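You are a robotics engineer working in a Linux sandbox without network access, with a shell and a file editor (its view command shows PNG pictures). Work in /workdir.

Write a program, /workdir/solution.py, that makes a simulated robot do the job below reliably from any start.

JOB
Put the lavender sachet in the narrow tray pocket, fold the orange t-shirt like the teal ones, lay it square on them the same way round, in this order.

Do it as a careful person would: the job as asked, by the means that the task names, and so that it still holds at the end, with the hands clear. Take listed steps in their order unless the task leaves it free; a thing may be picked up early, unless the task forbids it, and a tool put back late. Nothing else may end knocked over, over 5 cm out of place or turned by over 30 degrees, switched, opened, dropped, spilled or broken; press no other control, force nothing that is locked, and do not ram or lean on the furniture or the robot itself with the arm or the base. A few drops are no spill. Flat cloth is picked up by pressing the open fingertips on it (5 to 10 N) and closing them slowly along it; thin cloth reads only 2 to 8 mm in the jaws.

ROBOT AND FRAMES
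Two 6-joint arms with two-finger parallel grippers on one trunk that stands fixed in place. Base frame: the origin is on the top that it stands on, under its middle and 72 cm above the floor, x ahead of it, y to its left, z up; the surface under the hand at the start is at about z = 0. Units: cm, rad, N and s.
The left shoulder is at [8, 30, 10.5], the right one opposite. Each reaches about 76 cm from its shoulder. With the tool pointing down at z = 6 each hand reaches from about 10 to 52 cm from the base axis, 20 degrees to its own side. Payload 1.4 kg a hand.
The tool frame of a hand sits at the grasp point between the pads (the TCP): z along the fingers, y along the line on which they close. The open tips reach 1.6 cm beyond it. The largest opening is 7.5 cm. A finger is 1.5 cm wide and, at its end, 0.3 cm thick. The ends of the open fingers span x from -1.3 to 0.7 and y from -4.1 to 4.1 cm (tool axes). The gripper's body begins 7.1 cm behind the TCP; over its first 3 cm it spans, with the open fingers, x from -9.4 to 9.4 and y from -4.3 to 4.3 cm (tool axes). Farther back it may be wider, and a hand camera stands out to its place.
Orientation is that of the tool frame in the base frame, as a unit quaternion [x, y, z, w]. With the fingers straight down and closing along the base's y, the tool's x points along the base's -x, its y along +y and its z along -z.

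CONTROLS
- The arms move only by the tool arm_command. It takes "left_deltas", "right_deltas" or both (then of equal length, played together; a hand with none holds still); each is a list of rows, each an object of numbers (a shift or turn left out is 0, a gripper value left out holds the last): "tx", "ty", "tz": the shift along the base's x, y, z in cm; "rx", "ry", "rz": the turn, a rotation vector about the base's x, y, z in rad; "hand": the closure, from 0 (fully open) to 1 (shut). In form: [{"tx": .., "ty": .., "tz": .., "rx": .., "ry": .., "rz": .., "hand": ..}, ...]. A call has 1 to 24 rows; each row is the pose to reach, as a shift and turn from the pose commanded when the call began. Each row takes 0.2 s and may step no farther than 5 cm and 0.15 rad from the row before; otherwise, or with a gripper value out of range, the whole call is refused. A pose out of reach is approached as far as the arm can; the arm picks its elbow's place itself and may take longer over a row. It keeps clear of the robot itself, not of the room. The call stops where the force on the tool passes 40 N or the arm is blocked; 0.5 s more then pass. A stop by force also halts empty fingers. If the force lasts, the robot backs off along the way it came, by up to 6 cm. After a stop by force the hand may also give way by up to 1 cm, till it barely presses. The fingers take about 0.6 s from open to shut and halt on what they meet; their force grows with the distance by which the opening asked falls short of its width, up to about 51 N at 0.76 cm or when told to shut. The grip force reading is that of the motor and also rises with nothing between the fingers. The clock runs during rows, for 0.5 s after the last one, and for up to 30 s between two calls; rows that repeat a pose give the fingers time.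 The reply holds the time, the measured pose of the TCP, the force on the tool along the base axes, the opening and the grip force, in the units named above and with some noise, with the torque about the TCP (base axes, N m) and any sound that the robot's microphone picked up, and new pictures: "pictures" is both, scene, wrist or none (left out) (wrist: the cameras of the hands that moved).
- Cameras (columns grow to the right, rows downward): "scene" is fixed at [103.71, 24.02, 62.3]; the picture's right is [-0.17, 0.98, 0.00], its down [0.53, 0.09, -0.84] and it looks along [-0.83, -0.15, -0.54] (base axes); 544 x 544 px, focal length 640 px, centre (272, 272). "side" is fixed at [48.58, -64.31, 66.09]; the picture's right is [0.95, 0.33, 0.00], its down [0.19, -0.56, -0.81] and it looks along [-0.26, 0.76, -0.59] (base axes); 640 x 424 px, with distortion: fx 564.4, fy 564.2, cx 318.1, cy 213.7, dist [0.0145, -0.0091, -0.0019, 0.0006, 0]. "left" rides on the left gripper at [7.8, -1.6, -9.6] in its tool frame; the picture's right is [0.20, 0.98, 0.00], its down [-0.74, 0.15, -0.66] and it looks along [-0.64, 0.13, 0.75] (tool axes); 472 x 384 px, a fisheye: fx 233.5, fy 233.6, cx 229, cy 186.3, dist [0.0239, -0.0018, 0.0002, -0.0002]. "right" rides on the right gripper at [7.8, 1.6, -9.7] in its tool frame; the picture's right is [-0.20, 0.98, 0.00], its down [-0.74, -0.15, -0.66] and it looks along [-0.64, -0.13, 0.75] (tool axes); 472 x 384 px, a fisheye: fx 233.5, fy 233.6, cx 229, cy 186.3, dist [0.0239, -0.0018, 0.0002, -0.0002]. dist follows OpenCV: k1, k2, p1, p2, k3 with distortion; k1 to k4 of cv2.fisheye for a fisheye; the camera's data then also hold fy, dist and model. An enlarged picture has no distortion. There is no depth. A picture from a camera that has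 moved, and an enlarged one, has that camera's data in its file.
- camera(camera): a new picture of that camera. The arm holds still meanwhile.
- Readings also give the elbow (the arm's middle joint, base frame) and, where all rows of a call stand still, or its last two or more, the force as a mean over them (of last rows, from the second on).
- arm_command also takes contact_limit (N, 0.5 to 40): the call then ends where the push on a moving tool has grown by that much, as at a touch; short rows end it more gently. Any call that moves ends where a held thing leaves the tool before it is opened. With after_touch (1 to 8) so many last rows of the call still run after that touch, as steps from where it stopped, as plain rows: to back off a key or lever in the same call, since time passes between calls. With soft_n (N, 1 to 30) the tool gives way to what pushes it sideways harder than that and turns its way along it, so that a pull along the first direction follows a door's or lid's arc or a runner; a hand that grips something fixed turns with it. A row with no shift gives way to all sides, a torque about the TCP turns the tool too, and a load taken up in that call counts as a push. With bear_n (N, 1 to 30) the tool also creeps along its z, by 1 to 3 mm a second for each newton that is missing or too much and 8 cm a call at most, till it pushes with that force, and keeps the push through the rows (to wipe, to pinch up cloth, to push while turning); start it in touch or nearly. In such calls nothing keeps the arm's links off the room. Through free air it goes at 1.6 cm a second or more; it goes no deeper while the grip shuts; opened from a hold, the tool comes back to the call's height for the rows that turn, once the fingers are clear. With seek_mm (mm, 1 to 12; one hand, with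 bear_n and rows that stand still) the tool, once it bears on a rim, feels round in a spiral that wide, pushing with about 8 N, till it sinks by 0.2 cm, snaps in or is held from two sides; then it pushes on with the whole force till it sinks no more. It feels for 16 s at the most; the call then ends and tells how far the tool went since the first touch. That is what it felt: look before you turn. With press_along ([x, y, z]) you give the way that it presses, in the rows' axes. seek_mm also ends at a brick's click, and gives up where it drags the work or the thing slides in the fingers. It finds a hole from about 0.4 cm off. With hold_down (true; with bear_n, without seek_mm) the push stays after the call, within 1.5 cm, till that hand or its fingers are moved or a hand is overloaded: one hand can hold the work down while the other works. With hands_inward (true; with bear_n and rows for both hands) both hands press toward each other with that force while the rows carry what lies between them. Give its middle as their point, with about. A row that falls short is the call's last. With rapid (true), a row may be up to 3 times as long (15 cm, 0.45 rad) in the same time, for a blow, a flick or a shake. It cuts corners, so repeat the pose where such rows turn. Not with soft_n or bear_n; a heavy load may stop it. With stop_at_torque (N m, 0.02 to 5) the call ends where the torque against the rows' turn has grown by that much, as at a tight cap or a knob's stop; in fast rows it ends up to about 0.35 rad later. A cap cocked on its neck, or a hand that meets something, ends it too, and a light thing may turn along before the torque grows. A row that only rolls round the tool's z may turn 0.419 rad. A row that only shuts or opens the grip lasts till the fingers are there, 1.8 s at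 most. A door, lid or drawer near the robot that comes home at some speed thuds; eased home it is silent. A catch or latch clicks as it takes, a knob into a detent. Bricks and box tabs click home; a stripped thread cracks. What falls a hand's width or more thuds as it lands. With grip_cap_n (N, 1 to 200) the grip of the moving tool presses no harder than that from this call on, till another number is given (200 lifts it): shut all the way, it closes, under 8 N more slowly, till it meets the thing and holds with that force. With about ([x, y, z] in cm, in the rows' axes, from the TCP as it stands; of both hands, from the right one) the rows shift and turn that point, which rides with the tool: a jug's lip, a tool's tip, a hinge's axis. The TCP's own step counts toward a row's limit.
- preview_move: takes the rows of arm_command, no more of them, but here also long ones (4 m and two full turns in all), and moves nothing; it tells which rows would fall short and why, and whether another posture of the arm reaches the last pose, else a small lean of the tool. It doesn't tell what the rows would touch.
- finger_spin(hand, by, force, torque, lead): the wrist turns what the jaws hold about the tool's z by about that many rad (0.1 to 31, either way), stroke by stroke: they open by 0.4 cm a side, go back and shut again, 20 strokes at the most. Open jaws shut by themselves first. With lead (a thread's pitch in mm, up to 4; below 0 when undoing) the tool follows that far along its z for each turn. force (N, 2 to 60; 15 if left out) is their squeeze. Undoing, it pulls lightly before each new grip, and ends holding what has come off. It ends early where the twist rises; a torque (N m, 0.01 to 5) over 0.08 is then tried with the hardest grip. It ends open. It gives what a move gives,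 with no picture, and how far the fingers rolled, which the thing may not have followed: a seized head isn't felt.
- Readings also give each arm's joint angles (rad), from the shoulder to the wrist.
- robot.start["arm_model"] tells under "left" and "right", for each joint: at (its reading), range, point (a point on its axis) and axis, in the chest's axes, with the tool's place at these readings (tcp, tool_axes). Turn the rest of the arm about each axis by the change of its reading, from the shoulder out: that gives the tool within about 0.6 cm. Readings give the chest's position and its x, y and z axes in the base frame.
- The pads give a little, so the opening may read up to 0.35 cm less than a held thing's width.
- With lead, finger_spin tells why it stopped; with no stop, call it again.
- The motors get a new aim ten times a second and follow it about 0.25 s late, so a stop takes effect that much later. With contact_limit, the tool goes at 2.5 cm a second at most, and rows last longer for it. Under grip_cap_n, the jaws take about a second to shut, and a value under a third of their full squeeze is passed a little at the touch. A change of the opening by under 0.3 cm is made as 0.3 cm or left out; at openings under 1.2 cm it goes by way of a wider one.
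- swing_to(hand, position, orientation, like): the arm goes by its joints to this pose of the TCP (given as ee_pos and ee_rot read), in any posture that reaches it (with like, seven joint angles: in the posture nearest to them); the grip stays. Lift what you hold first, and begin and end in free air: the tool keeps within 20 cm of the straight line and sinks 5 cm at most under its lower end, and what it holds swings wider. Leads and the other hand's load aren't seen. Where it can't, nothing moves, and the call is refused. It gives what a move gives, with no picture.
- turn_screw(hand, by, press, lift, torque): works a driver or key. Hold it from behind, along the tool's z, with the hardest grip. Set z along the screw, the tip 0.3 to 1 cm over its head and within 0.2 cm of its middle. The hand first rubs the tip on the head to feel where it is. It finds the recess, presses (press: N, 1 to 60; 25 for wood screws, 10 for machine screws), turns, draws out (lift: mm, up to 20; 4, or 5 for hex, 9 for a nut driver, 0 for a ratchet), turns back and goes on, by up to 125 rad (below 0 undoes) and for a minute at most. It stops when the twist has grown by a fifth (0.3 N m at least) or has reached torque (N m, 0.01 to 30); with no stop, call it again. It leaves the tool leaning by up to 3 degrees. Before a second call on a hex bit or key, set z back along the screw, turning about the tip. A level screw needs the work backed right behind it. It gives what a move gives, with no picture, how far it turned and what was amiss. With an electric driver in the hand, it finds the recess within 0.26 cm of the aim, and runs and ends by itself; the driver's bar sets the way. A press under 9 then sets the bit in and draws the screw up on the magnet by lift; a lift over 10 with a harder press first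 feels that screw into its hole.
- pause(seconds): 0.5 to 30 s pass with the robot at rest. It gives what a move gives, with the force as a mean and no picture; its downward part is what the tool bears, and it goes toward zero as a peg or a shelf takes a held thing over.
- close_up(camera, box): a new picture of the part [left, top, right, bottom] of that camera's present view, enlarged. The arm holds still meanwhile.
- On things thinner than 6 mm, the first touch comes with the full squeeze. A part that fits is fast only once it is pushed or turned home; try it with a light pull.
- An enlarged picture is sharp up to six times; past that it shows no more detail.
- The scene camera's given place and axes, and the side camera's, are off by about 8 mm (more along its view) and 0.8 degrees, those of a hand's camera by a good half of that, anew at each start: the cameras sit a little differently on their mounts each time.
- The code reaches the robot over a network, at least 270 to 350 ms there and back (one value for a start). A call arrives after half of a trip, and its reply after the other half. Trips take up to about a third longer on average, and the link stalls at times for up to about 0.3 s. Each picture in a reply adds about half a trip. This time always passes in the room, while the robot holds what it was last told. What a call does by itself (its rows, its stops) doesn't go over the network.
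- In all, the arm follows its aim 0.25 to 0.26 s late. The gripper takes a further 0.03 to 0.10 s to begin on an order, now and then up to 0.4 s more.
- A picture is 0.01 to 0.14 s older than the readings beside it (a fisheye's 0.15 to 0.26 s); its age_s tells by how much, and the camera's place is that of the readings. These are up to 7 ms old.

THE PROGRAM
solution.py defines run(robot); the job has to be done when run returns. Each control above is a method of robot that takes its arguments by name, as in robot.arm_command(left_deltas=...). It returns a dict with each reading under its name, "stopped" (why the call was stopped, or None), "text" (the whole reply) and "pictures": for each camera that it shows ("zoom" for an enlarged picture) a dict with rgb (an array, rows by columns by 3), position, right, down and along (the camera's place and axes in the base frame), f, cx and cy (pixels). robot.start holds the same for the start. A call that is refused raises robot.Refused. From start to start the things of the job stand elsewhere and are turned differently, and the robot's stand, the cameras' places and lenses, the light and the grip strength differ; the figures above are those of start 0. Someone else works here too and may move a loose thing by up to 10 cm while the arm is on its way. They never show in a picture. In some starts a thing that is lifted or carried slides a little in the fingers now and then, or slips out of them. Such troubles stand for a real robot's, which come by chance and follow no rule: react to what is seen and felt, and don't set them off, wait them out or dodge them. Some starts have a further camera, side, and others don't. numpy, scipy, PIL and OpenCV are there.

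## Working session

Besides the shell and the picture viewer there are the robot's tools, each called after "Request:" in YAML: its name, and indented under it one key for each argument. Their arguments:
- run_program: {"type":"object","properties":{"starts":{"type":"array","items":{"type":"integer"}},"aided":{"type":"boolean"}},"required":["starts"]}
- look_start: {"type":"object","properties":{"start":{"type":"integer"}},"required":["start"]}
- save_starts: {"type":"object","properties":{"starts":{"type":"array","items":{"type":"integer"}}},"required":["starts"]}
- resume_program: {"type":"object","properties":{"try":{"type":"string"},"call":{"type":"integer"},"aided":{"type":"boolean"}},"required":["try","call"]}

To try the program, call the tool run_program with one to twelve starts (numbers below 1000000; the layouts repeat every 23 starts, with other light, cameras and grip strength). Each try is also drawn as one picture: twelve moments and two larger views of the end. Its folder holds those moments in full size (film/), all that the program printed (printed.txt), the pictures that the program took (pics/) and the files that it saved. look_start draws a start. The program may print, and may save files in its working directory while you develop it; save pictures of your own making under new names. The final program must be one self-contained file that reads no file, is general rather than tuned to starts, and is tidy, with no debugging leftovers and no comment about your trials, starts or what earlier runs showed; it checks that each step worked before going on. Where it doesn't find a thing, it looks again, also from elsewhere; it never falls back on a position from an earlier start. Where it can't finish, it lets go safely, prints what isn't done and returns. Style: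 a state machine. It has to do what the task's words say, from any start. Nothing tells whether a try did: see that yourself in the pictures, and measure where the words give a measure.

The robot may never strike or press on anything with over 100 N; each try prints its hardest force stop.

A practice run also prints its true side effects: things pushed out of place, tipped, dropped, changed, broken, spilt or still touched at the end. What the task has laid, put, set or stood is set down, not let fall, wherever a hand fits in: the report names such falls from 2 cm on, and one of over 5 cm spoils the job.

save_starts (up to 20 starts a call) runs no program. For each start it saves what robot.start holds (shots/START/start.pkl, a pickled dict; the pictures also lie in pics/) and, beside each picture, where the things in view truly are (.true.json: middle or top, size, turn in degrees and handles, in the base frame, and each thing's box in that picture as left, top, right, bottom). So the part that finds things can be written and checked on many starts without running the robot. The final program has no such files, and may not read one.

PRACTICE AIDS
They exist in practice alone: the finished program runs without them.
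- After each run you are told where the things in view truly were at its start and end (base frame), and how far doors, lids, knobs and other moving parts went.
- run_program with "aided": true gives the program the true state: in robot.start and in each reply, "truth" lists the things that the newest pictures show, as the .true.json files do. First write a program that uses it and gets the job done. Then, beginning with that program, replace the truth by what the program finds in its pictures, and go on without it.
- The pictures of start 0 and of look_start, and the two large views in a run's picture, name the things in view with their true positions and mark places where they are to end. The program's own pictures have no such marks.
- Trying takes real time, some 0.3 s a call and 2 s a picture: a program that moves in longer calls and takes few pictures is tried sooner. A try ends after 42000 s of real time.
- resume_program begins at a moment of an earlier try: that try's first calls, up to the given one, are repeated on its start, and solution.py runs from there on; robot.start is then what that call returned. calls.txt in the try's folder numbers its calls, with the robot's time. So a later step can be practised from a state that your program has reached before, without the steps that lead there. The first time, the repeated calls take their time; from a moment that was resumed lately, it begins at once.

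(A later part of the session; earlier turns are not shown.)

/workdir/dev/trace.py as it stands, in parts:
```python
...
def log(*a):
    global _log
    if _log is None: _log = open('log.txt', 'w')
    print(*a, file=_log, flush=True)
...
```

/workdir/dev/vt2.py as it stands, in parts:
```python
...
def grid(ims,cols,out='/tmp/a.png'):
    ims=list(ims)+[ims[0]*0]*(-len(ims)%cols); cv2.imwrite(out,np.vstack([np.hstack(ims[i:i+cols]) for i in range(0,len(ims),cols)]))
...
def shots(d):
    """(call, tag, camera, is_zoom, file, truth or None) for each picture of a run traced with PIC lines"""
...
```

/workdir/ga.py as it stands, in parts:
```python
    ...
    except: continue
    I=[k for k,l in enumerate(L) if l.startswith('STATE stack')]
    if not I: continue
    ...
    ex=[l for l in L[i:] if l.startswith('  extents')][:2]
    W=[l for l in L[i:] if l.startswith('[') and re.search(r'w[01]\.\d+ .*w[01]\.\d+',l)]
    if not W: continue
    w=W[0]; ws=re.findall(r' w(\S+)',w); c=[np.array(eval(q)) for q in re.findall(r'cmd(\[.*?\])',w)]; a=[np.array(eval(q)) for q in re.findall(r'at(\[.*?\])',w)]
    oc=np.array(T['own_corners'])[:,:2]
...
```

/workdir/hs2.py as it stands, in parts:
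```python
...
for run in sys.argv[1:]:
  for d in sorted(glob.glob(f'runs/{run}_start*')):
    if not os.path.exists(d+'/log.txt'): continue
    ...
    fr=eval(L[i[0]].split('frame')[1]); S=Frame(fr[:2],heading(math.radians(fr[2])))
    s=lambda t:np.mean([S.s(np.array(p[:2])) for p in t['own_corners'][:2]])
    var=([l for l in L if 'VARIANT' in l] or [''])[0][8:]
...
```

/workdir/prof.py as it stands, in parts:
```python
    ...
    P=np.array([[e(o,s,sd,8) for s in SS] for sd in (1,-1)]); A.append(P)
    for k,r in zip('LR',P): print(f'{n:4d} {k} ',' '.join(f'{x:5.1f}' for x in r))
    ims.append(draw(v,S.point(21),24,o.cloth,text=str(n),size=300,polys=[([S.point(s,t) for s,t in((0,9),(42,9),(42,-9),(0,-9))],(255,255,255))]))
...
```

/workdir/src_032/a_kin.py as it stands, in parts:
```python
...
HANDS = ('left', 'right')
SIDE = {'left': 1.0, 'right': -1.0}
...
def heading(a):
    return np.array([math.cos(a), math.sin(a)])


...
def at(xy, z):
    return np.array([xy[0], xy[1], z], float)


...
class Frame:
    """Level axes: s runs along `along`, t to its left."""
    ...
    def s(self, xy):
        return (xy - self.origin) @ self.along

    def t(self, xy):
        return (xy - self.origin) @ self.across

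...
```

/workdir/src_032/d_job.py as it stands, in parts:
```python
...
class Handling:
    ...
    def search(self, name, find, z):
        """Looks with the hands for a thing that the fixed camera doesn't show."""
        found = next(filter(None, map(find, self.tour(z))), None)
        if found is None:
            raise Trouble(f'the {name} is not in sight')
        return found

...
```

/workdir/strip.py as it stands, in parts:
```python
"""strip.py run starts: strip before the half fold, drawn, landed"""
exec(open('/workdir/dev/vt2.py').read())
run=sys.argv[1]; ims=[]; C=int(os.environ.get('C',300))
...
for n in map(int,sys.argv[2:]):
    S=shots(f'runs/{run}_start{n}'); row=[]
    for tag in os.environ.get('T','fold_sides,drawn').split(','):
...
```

View /tmp/a.png

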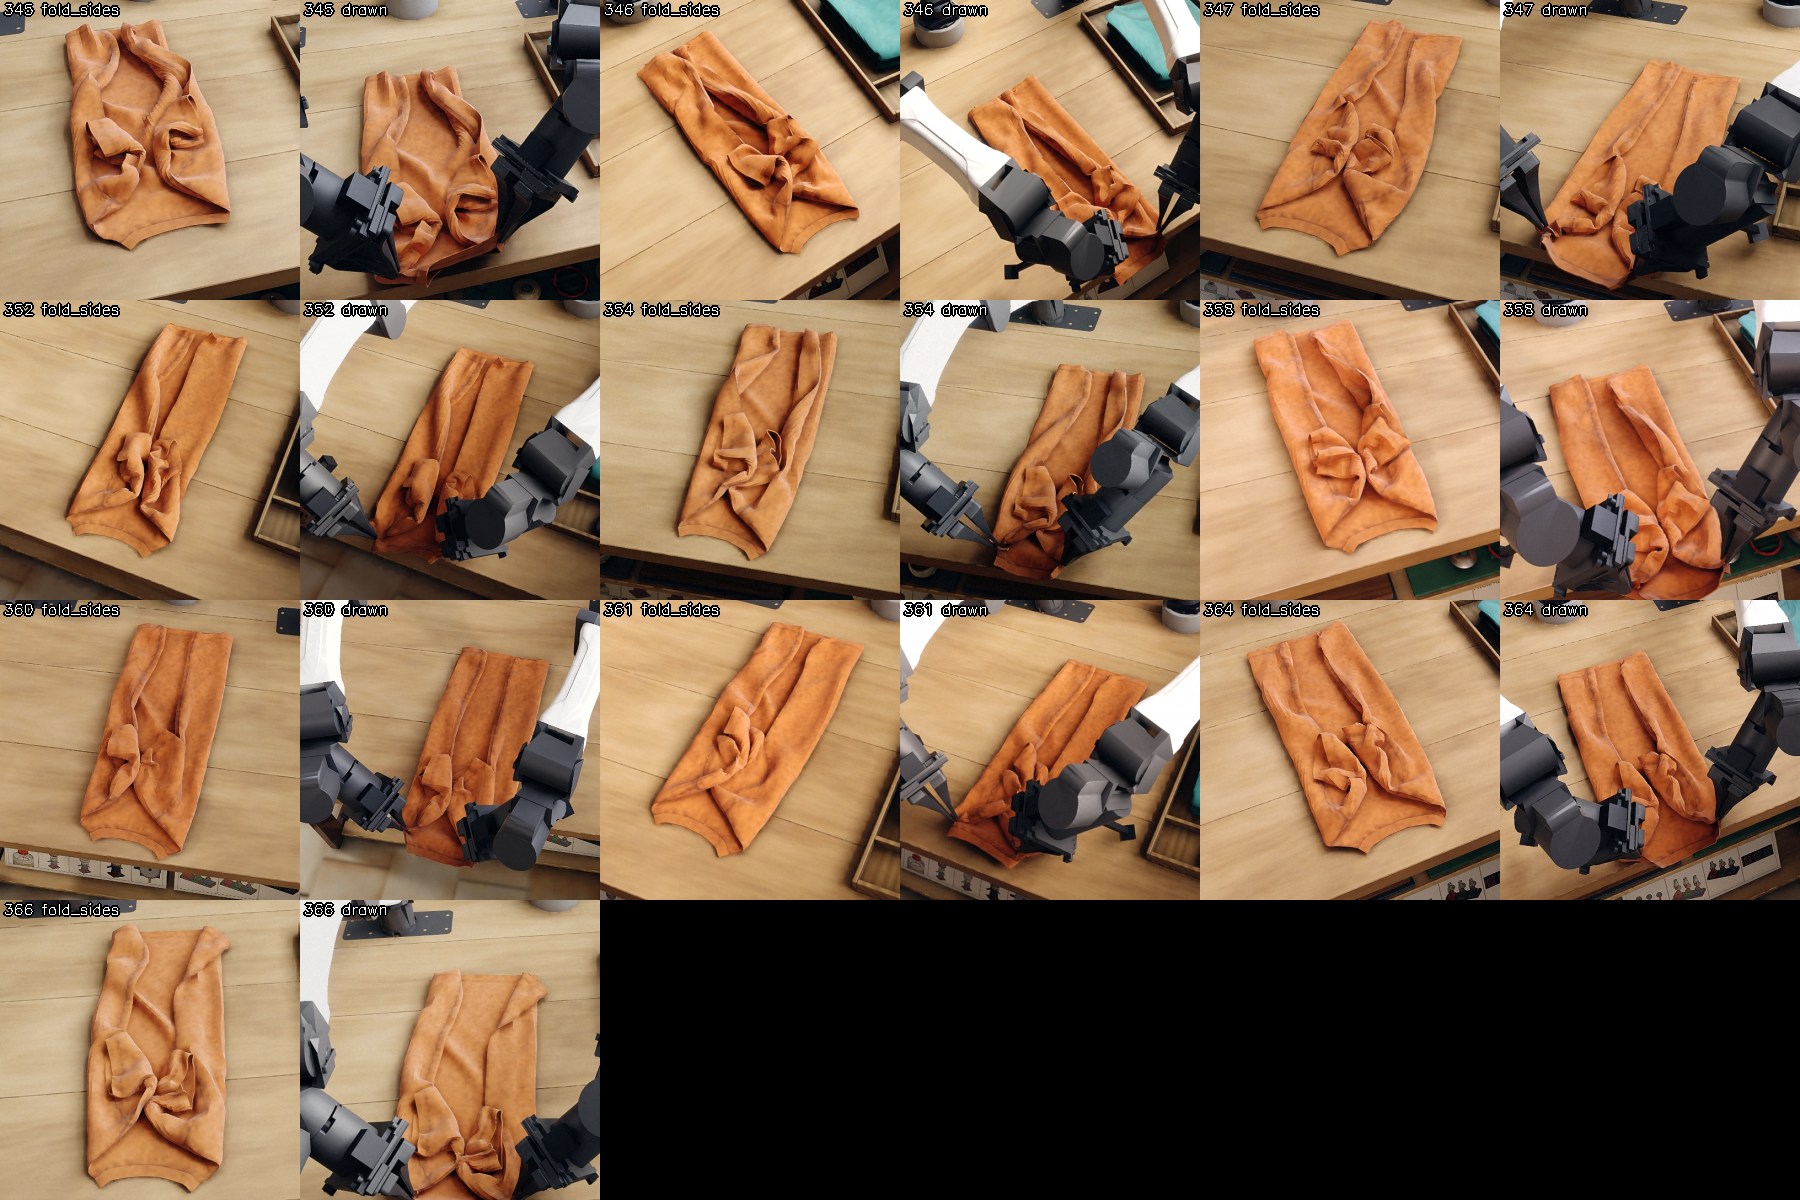

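```bash
cd /workdir; cat > seq.py <<'EOF'
"""seq.py run tag starts: every fixed-camera zoom of a state"""
exec(open('/workdir/dev/vt2.py').read())
run,tag=sys.argv[1:3]; ims=[]; C=int(os.environ.get('C',300)); K=int(os.environ.get('K',6))
def fit(f,t):
    im=cv2.imread(f); s=C/max(im.shape[:2]); im=cv2.resize(im,None,fx=s,fy=s,interpolation=cv2.INTER_AREA)[:C,:C]; c=np.zeros((C,C,3),np.uint8); c[:im.shape[0],:im.shape[1]]=im
    cv2.putText(c,t,(3,14),0,.5,(0,0,0),3); cv2.putText(c,t,(3,14),0,.5,(255,255,255),1); return c
for n in map(int,sys.argv[3:]):
    S=shots(f'runs/{run}_start{n}'); z=[x for x in S if x[1] in tag.split(',') and x[3] and x[2] not in HANDS][-K:]
    ims+=[fit(x[4],f'{n} {i} {x[1]}') for i,x in enumerate(z)]+[np.zeros((C,C,3),np.uint8)]*(K-len(z))
grid(ims,K)
EOF
C=340 K=5 python seq.py 032 fold_sides 345 366 354; for n in 345 366; do awk '/STATE fold_sides/{f=1} /STATE fold_in_half/{f=0} f' runs/032_start$n/log.txt | grep -v "^TRUTH\|PIC" | grep -v "n[67] .*19.0" | cut -c1-130 | sed 's/ real [0-9]*//; s/gap[0-9.]* //'; done
```

```text
STATE fold_sides frame [13.0, -4.3, 1.4]
  half_width left (4, 7) 15.8
[125.8] n7 l cmd[19.6, 10.8, 4.8] at[19.7, 10.8, 5.1] Fz1.8 w3.31 left
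  GRIP left [19.6, 13.0] moved [-0.0, 1.3]  yaw 1 z [-0.0, 0.0, -1.0]
[130.5] n13 l cmd[19.6, 12.1, -0.9] at[19.9, 10.8, 0.1] Fz7.7 w0.27 
[133.6] n11 l cmd[19.3, -2.4, 2.3] at[19.2, -2.2, 2.4] Fz-1.0 w0.23 
[136.0] n7 l cmd[19.3, -5.5, 9.3] at[19.4, -5.4, 8.7] Fz-3.5 w2.74 
STATE fold_sides frame [13.0, -4.3, 1.4]
  half_width left (4, 7) 6.2
  half_width left (27, 30, 33) 17.4
[142.2] n8 l cmd[42.6, 12.8, 4.8] at[42.7, 13.0, 5.6] Fz2.0 w3.65 left
  GRIP left [42.6, 13.5] moved [0.0, -0.3]  yaw 1 z [-0.0, 0.0, -1.0]
[147.0] n13 l cmd[42.6, 12.5, -0.9] at[42.9, 12.0, 0.2] Fz3.9 w0.3 
[149.9] n10 l cmd[44.0, -1.6, 2.3] at[44.0, -1.7, 3.0] Fz-2.3 w0.3 
[152.4] n7 l cmd[44.1, -4.7, 9.3] at[44.2, -4.7, 8.2] Fz3.1 w2.77 
STATE fold_sides frame [13.0, -4.3, 1.4]
[154.9] n8 l cmd[26.0, 22.3, 19.0] at[26.4, 22.0, 19.0] Fz3.4 w2.77 r cmd[26.0, -29.7, 19.0] at[26.3, -29.8, 19.1]
  half_width left (4, 7) 6.4
  half_width left (27, 30, 33) 8.2
  half_width right (4, 7) 15.7
  GRIP right [20.4, -20.0] moved [0.0, -0.2]  yaw 1 z [-0.0, -0.0, -1.0]
[162.3] n13 r cmd[20.4, -19.2, -0.9] at[20.5, -18.4, 0.2] Fz11.4 w0.23 
[165.0] n9 r cmd[19.4, -7.2, 2.3] at[19.4, -7.2, 2.4] Fz-1.1 w0.23 
[167.3] n7 r cmd[19.3, -4.0, 9.3] at[19.6, -4.0, 9.1] Fz0.7 w2.81 
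STATE fold_sides frame [13.0, -4.3, 1.4]
  half_width left (4, 7) 5.4
  half_width left (27, 30, 33) 8.2
  half_width right (4, 7) 9.4
  half_width right (27, 30, 33) 18.2
[173.7] n8 r cmd[43.4, -20.7, 4.8] at[43.6, -21.1, 5.6] Fz1.8 w3.72 right
  GRIP right [43.4, -21.1] moved [-0.0, 0.6]  yaw 1 z [-0.0, -0.0, -1.0]
[178.5] n13 r cmd[43.4, -20.1, -0.9] at[43.5, -19.9, 0.2] Fz5.2 w0.23 
[181.7] n11 r cmd[44.1, -5.1, 2.3] at[44.0, -5.3, 2.7] Fz-0.6 w0.19 
[184.1] n7 r cmd[44.0, -2.0, 9.3] at[44.1, -2.2, 8.5] Fz-2.5 w2.81 
STATE fold_sides frame [13.0, -4.3, 1.4]
[186.6] n8 l cmd[26.0, 22.3, 19.0] at[26.2, 22.2, 18.9] Fz1.6 w2.77 r cmd[26.0, -29.7, 19.0] at[26.5, -29.6, 19.1]
  half_width left (4, 7) 5.4
  half_width left (27, 30, 33) 8.2
  half_width right (4, 7) 9.5
  half_width right (27, 30, 33) 10.0
STATE fold_sides frame [17.0, -14.5, -0.6]
[141.1] n10 l cmd[26.0, 12.3, 19.0] at[26.2, 12.1, 18.5] Fz-1.9 w7.5 r cmd[26.0, -39.7, 19.0] at[26.2, -40.4, 18.5
  half_width left (4, 7) 15.8
[144.4] n7 l cmd[24.1, 0.4, 4.8] at[24.4, 0.2, 5.3] Fz2.8 w3.25 left
  GRIP left [24.1, -0.5] moved [-0.0, -1.7]  yaw -1 z [-0.0, 0.0, -1.0]
[149.1] n13 l cmd[24.1, -1.3, -0.9] at[24.2, -1.8, 0.5] Fz6.8 w0.33 
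[151.3] n6 l cmd[23.3, -9.8, 2.3] at[23.5, -9.8, 2.5] Fz-2.1 w0.33 
[153.5] n7 l cmd[23.3, -13.0, 9.3] at[23.5, -12.6, 8.6] Fz-2.6 w2.77 
STATE fold_sides frame [17.0, -14.5, -0.6]
  half_width left (4, 7) 9.4
  half_width left (27, 30, 33) 19.3
[159.3] n9 l cmd[47.2, 3.4, 4.8] at[47.3, 3.4, 4.8] Fz-3.0 w3.48 left
  GRIP left [47.2, 4.4] moved [0.0, 0.0]  yaw -1 z [0.2, -0.0, -0.98]
[163.9] n13 l cmd[47.2, 3.4, -0.9] at[47.5, 2.7, 0.7] Fz6.1 w0.25 
[167.2] n12 l cmd[48.1, -15.1, 2.3] at[48.1, -15.0, 3.3] Fz2.7 w0.25 
[169.4] n7 l cmd[48.0, -18.2, 9.3] at[48.1, -17.8, 7.4] Fz-4.1 w2.83 
STATE fold_sides frame [17.0, -14.5, -0.6]
[172.2] n9 l cmd[26.0, 12.3, 19.0] at[26.1, 12.3, 18.7] Fz-0.8 w2.83 r cmd[26.0, -39.7, 19.0] at[26.1, -40.4, 18.6
  half_width left (4, 7) 10.0
  half_width left (27, 30, 33) 8.7
  half_width right (4, 7) 15.0
[175.7] n7 r cmd[23.9, -28.8, 4.8] at[24.0, -29.1, 4.9] Fz2.5 w3.25 right
  GRIP right [23.8, -29.8] moved [-0.0, -0.2]  yaw -8 z [-0.0, 0.0, -1.0]
[180.2] n13 r cmd[23.9, -29.0, -0.9] at[24.2, -28.4, 0.1] Fz12.6 w0.2 
[182.5] n7 r cmd[23.5, -18.3, 2.3] at[23.3, -18.6, 2.2] Fz-1.0 w0.2 
[184.7] n7 r cmd[23.6, -15.2, 9.3] at[23.7, -15.9, 8.4] Fz-1.9 w2.8 
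STATE fold_sides frame [17.0, -14.5, -0.6]
  half_width left (4, 7) 9.3
  half_width left (27, 30, 33) 8.3
  half_width right (4, 7) 9.6
  half_width right (27, 30, 33) 18.1
[190.8] n9 r cmd[46.8, -32.0, 4.8] at[46.9, -32.7, 5.2] Fz2.5 w3.58 right
  GRIP right [46.8, -33.1] moved [-0.0, -0.1]  yaw -1 z [-0.0, 0.0, -1.0]
[199.8] n13 r cmd[46.8, -32.1, -0.9] at[46.9, -32.3, 0.2] Fz3.3 w0.17 
[203.1] n12 r cmd[48.1, -15.8, 2.3] at[47.9, -16.0, 2.5] Fz-1.9 w0.17 
[205.3] n7 r cmd[48.1, -12.6, 9.3] at[48.1, -12.9, 8.4] Fz0.4 w2.85 
STATE fold_sides frame [17.0, -14.5, -0.6]
[207.8] n8 l cmd[26.0, 12.3, 19.0] at[26.1, 12.4, 18.7] Fz-0.5 w2.83 r cmd[26.0, -39.7, 19.0] at[26.0, -39.9, 18.2]
  half_width left (4, 7) 9.4
  half_width left (27, 30, 33) 8.3
  half_width right (4, 7) 9.8
  half_width right (27, 30, 33) 10.0
```

View /tmp/a.png

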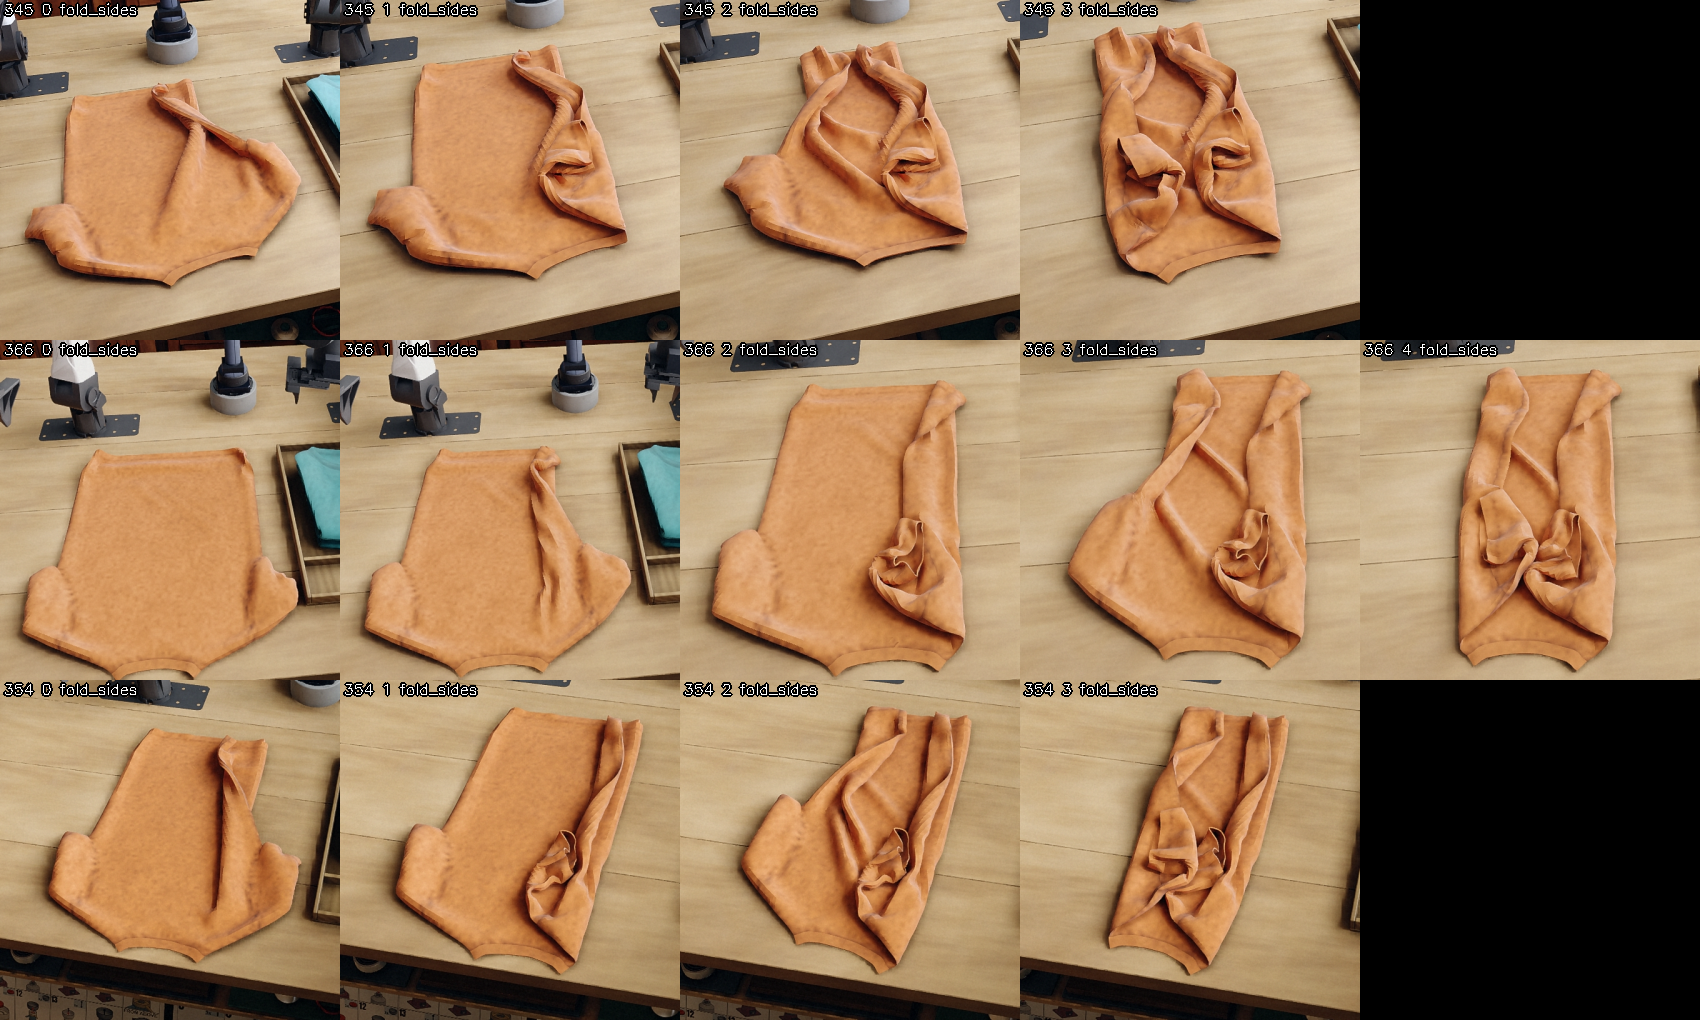

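```bash
cd /workdir; cat > sfs.py <<'EOF'
"""sfs.py runs: hem side folds against the truth"""
exec(open('/workdir/dev/vt2.py').read())
import glob
rows=[]
for run in sys.argv[1:]:
  for d in sorted(glob.glob(f'runs/{run}_start*')):
    try: L=open(d+'/log.txt').read().splitlines()
    except: continue
    I=[k for k,l in enumerate(L) if l.startswith('STATE fold_sides')]; J=[k for k,l in enumerate(L) if l.startswith('STATE fold_in_half')]
    if not I or not J: continue
    fr=eval(L[I[0]].split('frame')[1]); F=Frame(fr[:2],heading(math.radians(fr[2])))
    tr=lambda a,b:[json.loads(l[l.index('{'):]) for l in L[a:b] if l.startswith('TRUTH')]
    T0=tr(0,I[0])[-1]; oc=np.array(T0['own_corners'])[:,:2]; mid=F.t(oc[:2].mean(0)); T1=tr(0,J[0])[-1]; oc1=np.array(T1['own_corners'])[:,:2]
    for a,b in zip(I,I[1:]+[J[0]]):
        G=[l for l in L[a:b] if l.startswith('  GRIP')]
        if len(G)!=1: continue
        h=G[0].split()[1]; p,m=[np.array(eval(q)) for q in re.findall(r'\[.*?\]',G[0])[:2]]
        if F.s(p)>15: continue
        sg=SIDE[h]; k=np.argmax(sg*F.t(oc[:2])); W=[l for l in L[a:b] if l.startswith('[') and re.search(r'w0\.\d+',l)]
        if len(W)<2: continue
        A=[np.array(eval(re.search(r'at(\[.*?\])',w)[1])) for w in W[:2]]; c=np.array(eval(re.search(r'cmd(\[.*?\])',W[0])[1]))
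        rows.append((d[5:],h[0],sg*F.t(p-m),sg*(m@F.across),sg*F.t(oc[k]),sg*mid,sg*F.t(c[:2]),sg*F.t(A[0][:2]),sg*F.t(A[1][:2]),sg*F.t(oc1[k]),F.s(oc1[k])-F.s(oc[k]),F.s(p)-F.s(oc[k])))
for r in rows:
    if abs(r[3])>0.8 or not -0.5<r[9]-r[5]<4.5: print(r[0],r[1],'scene %.1f moved %.1f truecorner %.1f mid %.1f cmd %.1f at %.1f land %.1f after %.1f ds %.1f grip_s %.1f'%r[2:])
X=np.array([r[2:] for r in rows]); print(len(X),'mean',X.mean(0).round(2),'sd',X.std(0).round(2))
for h in 'lr':
    Y=X[[r[1]==h for r in rows]]; print(h,Y.mean(0).round(2),Y.std(0).round(2))
    y=Y[:,7]-Y[:,3]; ok=abs(y-np.median(y))<4
    for name,cols in(('scene,moved',[0,1]),('scene,moved,mid',[0,1,3])):
        A=np.c_[Y[ok][:,cols]-Y[ok][:,cols].mean(0),np.ones(ok.sum())]; c=np.linalg.lstsq(A,y[ok],rcond=None)[0]; print('  after-mid ~',name,c.round(2),'sd',y[ok].std().round(2),'res',(y[ok]-A@c).std().round(2))
EOF
python sfs.py 029 030 031 032
```

```text
029_start0 l scene 15.4 moved 1.2 truecorner 14.1 mid -0.7 cmd 15.7 at 14.7 land 2.2 after -1.0 ds 0.4 grip_s 5.6
029_start0 r scene 14.8 moved 1.2 truecorner 15.5 mid 0.7 cmd 15.2 at 14.4 land 3.0 after 4.9 ds 0.3 grip_s 7.4
029_start1 l scene 15.8 moved 0.3 truecorner 14.0 mid -0.3 cmd 15.2 at 14.1 land 2.7 after -1.1 ds -1.5 grip_s 5.1
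029_start13 r scene 15.2 moved -0.2 truecorner 13.0 mid -0.7 cmd 14.2 at 13.2 land 4.0 after 6.1 ds 0.3 grip_s 7.1
029_start18 l scene 16.3 moved 0.0 truecorner 14.5 mid 1.1 cmd 15.5 at 14.4 land 2.7 after -0.2 ds -0.8 grip_s 4.8
029_start18 r scene 15.1 moved 0.2 truecorner 12.3 mid -1.1 cmd 14.5 at 13.5 land 3.8 after 4.1 ds -1.4 grip_s 5.4
029_start19 l scene 16.2 moved -1.0 truecorner 13.7 mid -1.3 cmd 14.4 at 13.5 land 3.5 after 0.7 ds 0.2 grip_s 5.4
029_start19 r scene 16.0 moved -1.1 truecorner 16.3 mid 1.3 cmd 14.1 at 13.4 land 4.3 after 4.2 ds 0.4 grip_s 5.8
029_start21 r scene 15.4 moved -0.0 truecorner 12.2 mid -1.5 cmd 14.6 at 14.1 land 3.6 after 5.3 ds -1.8 grip_s 6.6
029_start5 l scene 15.4 moved 0.1 truecorner 14.2 mid -0.5 cmd 14.7 at 13.8 land 3.5 after 6.7 ds 2.4 grip_s 6.7
029_start5 r scene 15.0 moved 1.0 truecorner 15.2 mid 0.5 cmd 15.2 at 14.6 land 2.7 after 4.7 ds 0.5 grip_s 7.9
029_start7 l scene 16.0 moved 0.0 truecorner 13.9 mid -0.7 cmd 15.2 at 14.3 land 3.3 after 7.0 ds 4.4 grip_s 9.4
029_start7 r scene 14.4 moved 0.6 truecorner 15.3 mid 0.7 cmd 14.2 at 13.9 land 3.7 after 6.4 ds -0.1 grip_s 10.2
030_start301 r scene 15.1 moved -0.2 truecorner 13.9 mid -0.5 cmd 14.0 at 13.4 land 3.8 after 4.5 ds -1.9 grip_s 6.2
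030_start306 r scene 14.7 moved 0.4 truecorner 13.5 mid -0.5 cmd 14.3 at 13.8 land 3.6 after 6.2 ds 0.2 grip_s 7.5
030_start314 r scene 14.9 moved 0.1 truecorner 13.0 mid -1.0 cmd 14.2 at 13.2 land 3.9 after 4.3 ds -0.4 grip_s 6.8
030_start318 l scene 15.9 moved -0.9 truecorner 14.7 mid -0.5 cmd 14.2 at 13.2 land 3.8 after 1.0 ds -1.5 grip_s 5.1
030_start320 r scene 15.5 moved -0.2 truecorner 13.9 mid -0.6 cmd 14.5 at 14.0 land 3.9 after 4.8 ds -1.2 grip_s 6.1
031_start322 l scene 15.5 moved 1.1 truecorner 14.6 mid -0.1 cmd 15.8 at 14.7 land 2.2 after -1.0 ds 0.4 grip_s 5.6
031_start322 r scene 15.1 moved 1.0 truecorner 14.7 mid 0.1 cmd 15.3 at 14.5 land 2.8 after 3.5 ds -0.1 grip_s 6.8
031_start325 r scene 15.2 moved -0.2 truecorner 14.3 mid -0.0 cmd 14.2 at 13.7 land 3.6 after 11.9 ds 5.2 grip_s 7.2
031_start325 r scene 12.6 moved -2.5 truecorner 14.3 mid -0.0 cmd 9.3 at 8.9 land 4.5 after 11.9 ds 5.2 grip_s 7.2
031_start326 l scene 15.4 moved 0.4 truecorner 14.7 mid -0.3 cmd 15.0 at 14.0 land 3.2 after -0.8 ds -1.2 grip_s 6.1
031_start328 l scene 15.1 moved 1.0 truecorner 14.1 mid 0.5 cmd 15.3 at 14.1 land 2.8 after 0.6 ds -0.6 grip_s 6.5
031_start330 r scene 15.4 moved -0.6 truecorner 13.8 mid -0.4 cmd 14.0 at 13.4 land 3.9 after 5.1 ds -0.8 grip_s 7.0
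031_start332 r scene 15.4 moved -0.0 truecorner 15.1 mid 0.6 cmd 14.6 at 14.1 land 3.5 after 6.7 ds 1.3 grip_s 7.2
031_start333 r scene 15.9 moved -0.4 truecorner 13.8 mid -0.9 cmd 14.7 at 14.1 land 3.2 after 4.2 ds 0.4 grip_s 6.9
031_start336 r scene 15.2 moved -0.5 truecorner 12.4 mid -1.3 cmd 13.9 at 13.0 land 4.2 after 5.3 ds -0.6 grip_s 6.4
032_start345 l scene 15.8 moved 1.3 truecorner 13.7 mid -0.2 cmd 16.2 at 14.9 land 1.9 after 1.2 ds -0.2 grip_s 4.3
032_start345 r scene 15.7 moved 0.2 truecorner 14.2 mid 0.2 cmd 15.1 at 14.3 land 3.1 after 4.9 ds -0.5 grip_s 6.0
032_start354 r scene 15.6 moved 0.2 truecorner 13.5 mid -1.0 cmd 14.9 at 14.4 land 3.4 after 4.9 ds -0.6 grip_s 6.8
032_start358 l scene 15.7 moved 0.6 truecorner 15.6 mid 1.0 cmd 15.4 at 14.3 land 2.6 after -0.3 ds -0.8 grip_s 5.1
032_start358 r scene 15.4 moved -0.4 truecorner 13.7 mid -1.0 cmd 14.2 at 13.2 land 4.1 after 4.2 ds -0.5 grip_s 6.9
032_start360 r scene 15.5 moved -0.5 truecorner 14.2 mid -0.2 cmd 14.1 at 13.1 land 3.9 after 4.9 ds -1.1 grip_s 5.1
032_start364 r scene 15.7 moved -0.6 truecorner 15.1 mid 0.6 cmd 14.3 at 13.7 land 3.7 after 5.8 ds 0.2 grip_s 6.7
032_start366 l scene 15.8 moved -1.7 truecorner 15.7 mid 1.5 cmd 13.3 at 12.8 land 4.8 after 10.3 ds 2.2 grip_s 6.4
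032_start366 r scene 15.0 moved 0.2 truecorner 12.6 mid -1.5 cmd 14.4 at 13.8 land 4.0 after 4.9 ds -0.3 grip_s 7.8
91 mean [ 1.556e+01 -3.000e-02  1.443e+01 -0.000e+00  1.470e+01  1.390e+01
  3.360e+00  3.160e+00 -1.000e-02  6.250e+00] sd [0.51 0.59 0.83 0.67 0.75 0.69 0.51 2.49 1.27 1.  ]
l [15.79 -0.02 14.59  0.15 14.93 14.03  3.18  1.7  -0.11  5.72] [0.31 0.58 0.64 0.66 0.54 0.46 0.52 2.17 1.25 0.9 ]
  after-mid ~ scene,moved [ 0.46 -1.15  1.1 ] sd 1.27 res 1.07
  after-mid ~ scene,moved,mid [ 0.52 -1.13 -0.2   1.1 ] sd 1.27 res 1.06
r [15.33 -0.04 14.28 -0.15 14.48 13.77  3.53  4.58  0.1   6.77] [0.56 0.6  0.95 0.65 0.86 0.84 0.44 1.87 1.29 0.8 ]
  after-mid ~ scene,moved [-1.82 -1.22  4.41] sd 1.28 res 1.12
  after-mid ~ scene,moved,mid [-1.48 -0.87 -0.99  4.41] sd 1.28 res 0.92
```

```bash
cd /workdir; cat > hd.py <<'EOF'
"""hd.py runs: do the hem corners keep their place relative to the hands in the transfer?"""
exec(open('/workdir/dev/vt2.py').read())
import glob
for run in sys.argv[1:]:
  for d in sorted(glob.glob(f'runs/{run}_start*')):
    try: L=open(d+'/log.txt').read().splitlines()
    except: continue
    I=[k for k,l in enumerate(L) if l.startswith('STATE stack')]; V=[l for l in L if l.startswith('VERDICT')]
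    if len(I)!=1 or not V: continue
    i=I[0]; fr=eval(L[i].split('frame')[1]); F=Frame(fr[:2],heading(math.radians(fr[2])))
    T=[json.loads(l[l.index('{'):]) for l in L[:i] if l.startswith('TRUTH')][-1]
    W=[l for l in L[i:] if l.startswith('[') and re.search(r'w[01]\.\d+ .*w[01]\.\d+',l)]
    if len(W)<2: continue
    E=json.loads([l for l in L if l.startswith('END')][-1][4:]); t=max((t for t in E if 'teal' in t['name']),key=lambda t:t['centre'][2]); P=Frame(t['centre'][:2],heading(math.radians(t['yaw']-90)))
    O=[t for t in E if 'orange' in t['name']][0]
    a0,a1=([np.array(eval(q))[:2] for q in re.findall(r'at(\[.*?\])',w)] for w in (W[0],W[-1]))
    oc=np.array(T['own_corners']); oe=np.array(O['own_corners']); s0=F.s(np.mean(a0,0)); s1=P.s(np.mean(a1,0))
    f=lambda v:' '.join(f'{x:5.1f}' for x in v)
    print(d[5:],'w',re.findall(r' w(\S+)',W[0]),re.findall(r' w(\S+)',W[-1]),'hem-hand',f(F.s(oc[:2,:2])-s0),'shift',f(P.s(oe[:2,:2])-s1-(F.s(oc[:2,:2])-s0)),'z',f(oe[:2,2]),'neck-hand',f([F.s(np.array(T['neck'][:2]))-s0,P.s(np.array(O['neck'][:2]))-s1]),'far-hand',f([np.sort(F.s(np.array(T['corners'])[:,:2]))[2:].mean()-s0,np.sort(P.s(np.array(O['corners'])[:,:2]))[2:].mean()-s1]))
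EOF
python hd.py 030 031 032 | tr -d "',"
```

```text
030_start300 w [0.67 0.76] [0.64 0.74] hem-hand  -7.0  -4.6 shift  -0.1   0.1 z   4.9   5.4 neck-hand  -9.0  -8.2 far-hand  10.3   9.7
030_start301 w [0.89 0.87] [0.87 0.84] hem-hand  -7.3  -6.3 shift   1.8  -0.4 z   4.9   6.2 neck-hand  -8.0  -8.2 far-hand  11.5  10.9
030_start306 w [0.79 0.82] [0.78 0.79] hem-hand  -4.7  -2.4 shift   0.9  -0.0 z   6.2   6.5 neck-hand  -9.2  -8.7 far-hand  11.3  11.0
030_start308 w [0.94 0.85] [0.92 0.83] hem-hand  -4.2  -1.9 shift  -1.1   0.2 z   6.1   6.7 neck-hand  -8.7  -7.8 far-hand  11.0  10.7
030_start312 w [1.0 0.76] [1.0 0.72] hem-hand  -7.5  -4.8 shift  -0.5  -1.2 z   5.2   6.5 neck-hand  -8.2  -8.2 far-hand  10.3   9.7
030_start314 w [0.9 0.79] [0.86 0.76] hem-hand  -5.9  -4.1 shift   1.8   0.2 z   4.9   6.0 neck-hand  -8.0  -7.4 far-hand  11.9  11.1
030_start315 w [0.81 0.74] [0.81 0.7] hem-hand  -4.8  -5.1 shift  -0.8  -0.2 z   5.8   5.7 neck-hand  -8.3  -7.7 far-hand  12.2  11.6
030_start317 w [0.79 0.86] [0.79 0.79] hem-hand  -4.6  -5.7 shift  -1.4  -0.2 z   5.7   6.1 neck-hand  -9.4  -8.8 far-hand  10.9  10.8
030_start318 w [0.92 0.62] [0.88 0.59] hem-hand  -6.1  -5.1 shift   0.4   0.1 z   5.6   5.6 neck-hand  -7.1  -6.7 far-hand  12.8  12.4
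030_start320 w [0.99 0.88] [0.95 0.54] hem-hand  -6.6  -4.2 shift   0.7  -0.2 z   5.3   7.1 neck-hand  -9.4  -7.2 far-hand  11.1  10.6
030_start321 w [0.97 0.67] [0.93 0.65] hem-hand  -4.8  -4.6 shift  -0.7  -0.0 z   5.7   6.1 neck-hand  -8.5  -8.7 far-hand  12.4  11.9
031_start322 w [0.65 0.72] [0.62 0.7] hem-hand  -5.3  -3.0 shift  -0.5   0.7 z   5.8   5.6 neck-hand  -8.3  -7.8 far-hand  11.8  11.4
031_start326 w [0.85 0.75] [0.85 0.71] hem-hand  -4.1  -4.6 shift  -0.5   0.6 z   6.3   6.0 neck-hand  -7.9  -6.6 far-hand  12.7  12.7
031_start327 w [0.9 0.81] [0.88 0.77] hem-hand  -4.4  -3.3 shift  -0.3   0.2 z   5.6   5.3 neck-hand  -8.7  -8.5 far-hand  12.1  11.8
031_start328 w [0.68 0.75] [0.65 0.71] hem-hand  -3.8  -3.3 shift  -0.8  -0.0 z   6.0   5.5 neck-hand  -7.5  -7.7 far-hand  12.5  12.6
031_start330 w [0.92 0.85] [0.88 0.82] hem-hand  -5.6  -5.5 shift   0.0   0.0 z   5.5   5.9 neck-hand  -8.8  -7.9 far-hand  12.0  11.4
031_start332 w [0.88 0.85] [0.88 0.81] hem-hand  -5.0  -5.8 shift  -0.3  -0.6 z   5.8   6.1 neck-hand  -8.2  -8.9 far-hand  11.8  11.1
031_start333 w [0.84 0.73] [0.8 0.7] hem-hand  -3.9  -2.6 shift  -1.0  -0.2 z   5.6   5.3 neck-hand  -8.2  -7.9 far-hand  12.8  12.2
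031_start334 w [0.8 0.75] [0.78 0.71] hem-hand  -5.5  -4.8 shift   0.9   1.1 z   4.9   5.2 neck-hand  -8.5  -7.5 far-hand  11.9  12.0
031_start336 w [0.99 0.79] [0.97 0.75] hem-hand  -5.9  -5.4 shift   0.2  -0.0 z   5.1   5.7 neck-hand  -7.9  -7.7 far-hand  11.7  11.5
031_start339 w [0.81 0.73] [0.75 0.7] hem-hand  -5.2  -5.3 shift  -1.0   0.3 z   5.5   6.3 neck-hand  -7.6  -7.1 far-hand  12.2  12.0
032_start345 w [0.87 0.87] [0.84 0.84] hem-hand  -2.1   0.3 shift   8.3   1.1 z   4.9   6.6 neck-hand -10.4  -6.2 far-hand  11.4  12.3
032_start346 w [0.8 0.8] [0.77 0.74] hem-hand  -2.5  -3.1 shift   0.0   0.8 z   5.6   6.0 neck-hand  -9.9  -8.7 far-hand  12.7  12.4
032_start347 w [0.87 0.87] [0.84 0.78] hem-hand  -3.1  -0.2 shift  -1.0  -1.0 z   5.5   6.3 neck-hand -10.4  -9.5 far-hand  13.0  11.8
032_start352 w [0.86 0.86] [0.84 0.83] hem-hand  -2.0  -2.5 shift   0.2   0.2 z   5.7   5.8 neck-hand -10.7  -5.6 far-hand  12.3  12.4
032_start354 w [0.7 0.75] [0.68 0.73] hem-hand  -2.3  -2.1 shift  -1.3   0.0 z   5.6   6.1 neck-hand -11.5  -4.6 far-hand  12.3  12.4
032_start358 w [0.83 0.86] [0.8 0.8] hem-hand  -4.2  -2.3 shift   8.2   1.7 z   4.9   5.9 neck-hand -10.8  -6.9 far-hand  12.5  12.6
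032_start360 w [0.89 0.81] [0.81 0.78] hem-hand  -2.8  -2.6 shift  -1.4  -0.4 z   5.6   5.7 neck-hand  -9.3  -7.8 far-hand  12.8  11.6
032_start361 w [0.81 0.81] [0.81 0.76] hem-hand  -2.8  -2.3 shift  -0.5  -0.1 z   6.1   5.5 neck-hand  -9.1  -5.4 far-hand  13.5  12.7
032_start364 w [0.78 0.78] [0.78 0.7] hem-hand  -3.9  -2.4 shift   0.7  -0.3 z   5.8   5.4 neck-hand  -9.4  -6.6 far-hand  12.8  12.3
032_start366 w [1.0 0.85] [0.97 0.57] hem-hand  -3.6   0.8 shift   7.6  -0.5 z   5.4   5.0 neck-hand -10.5  -5.9 far-hand  12.3  13.1
```

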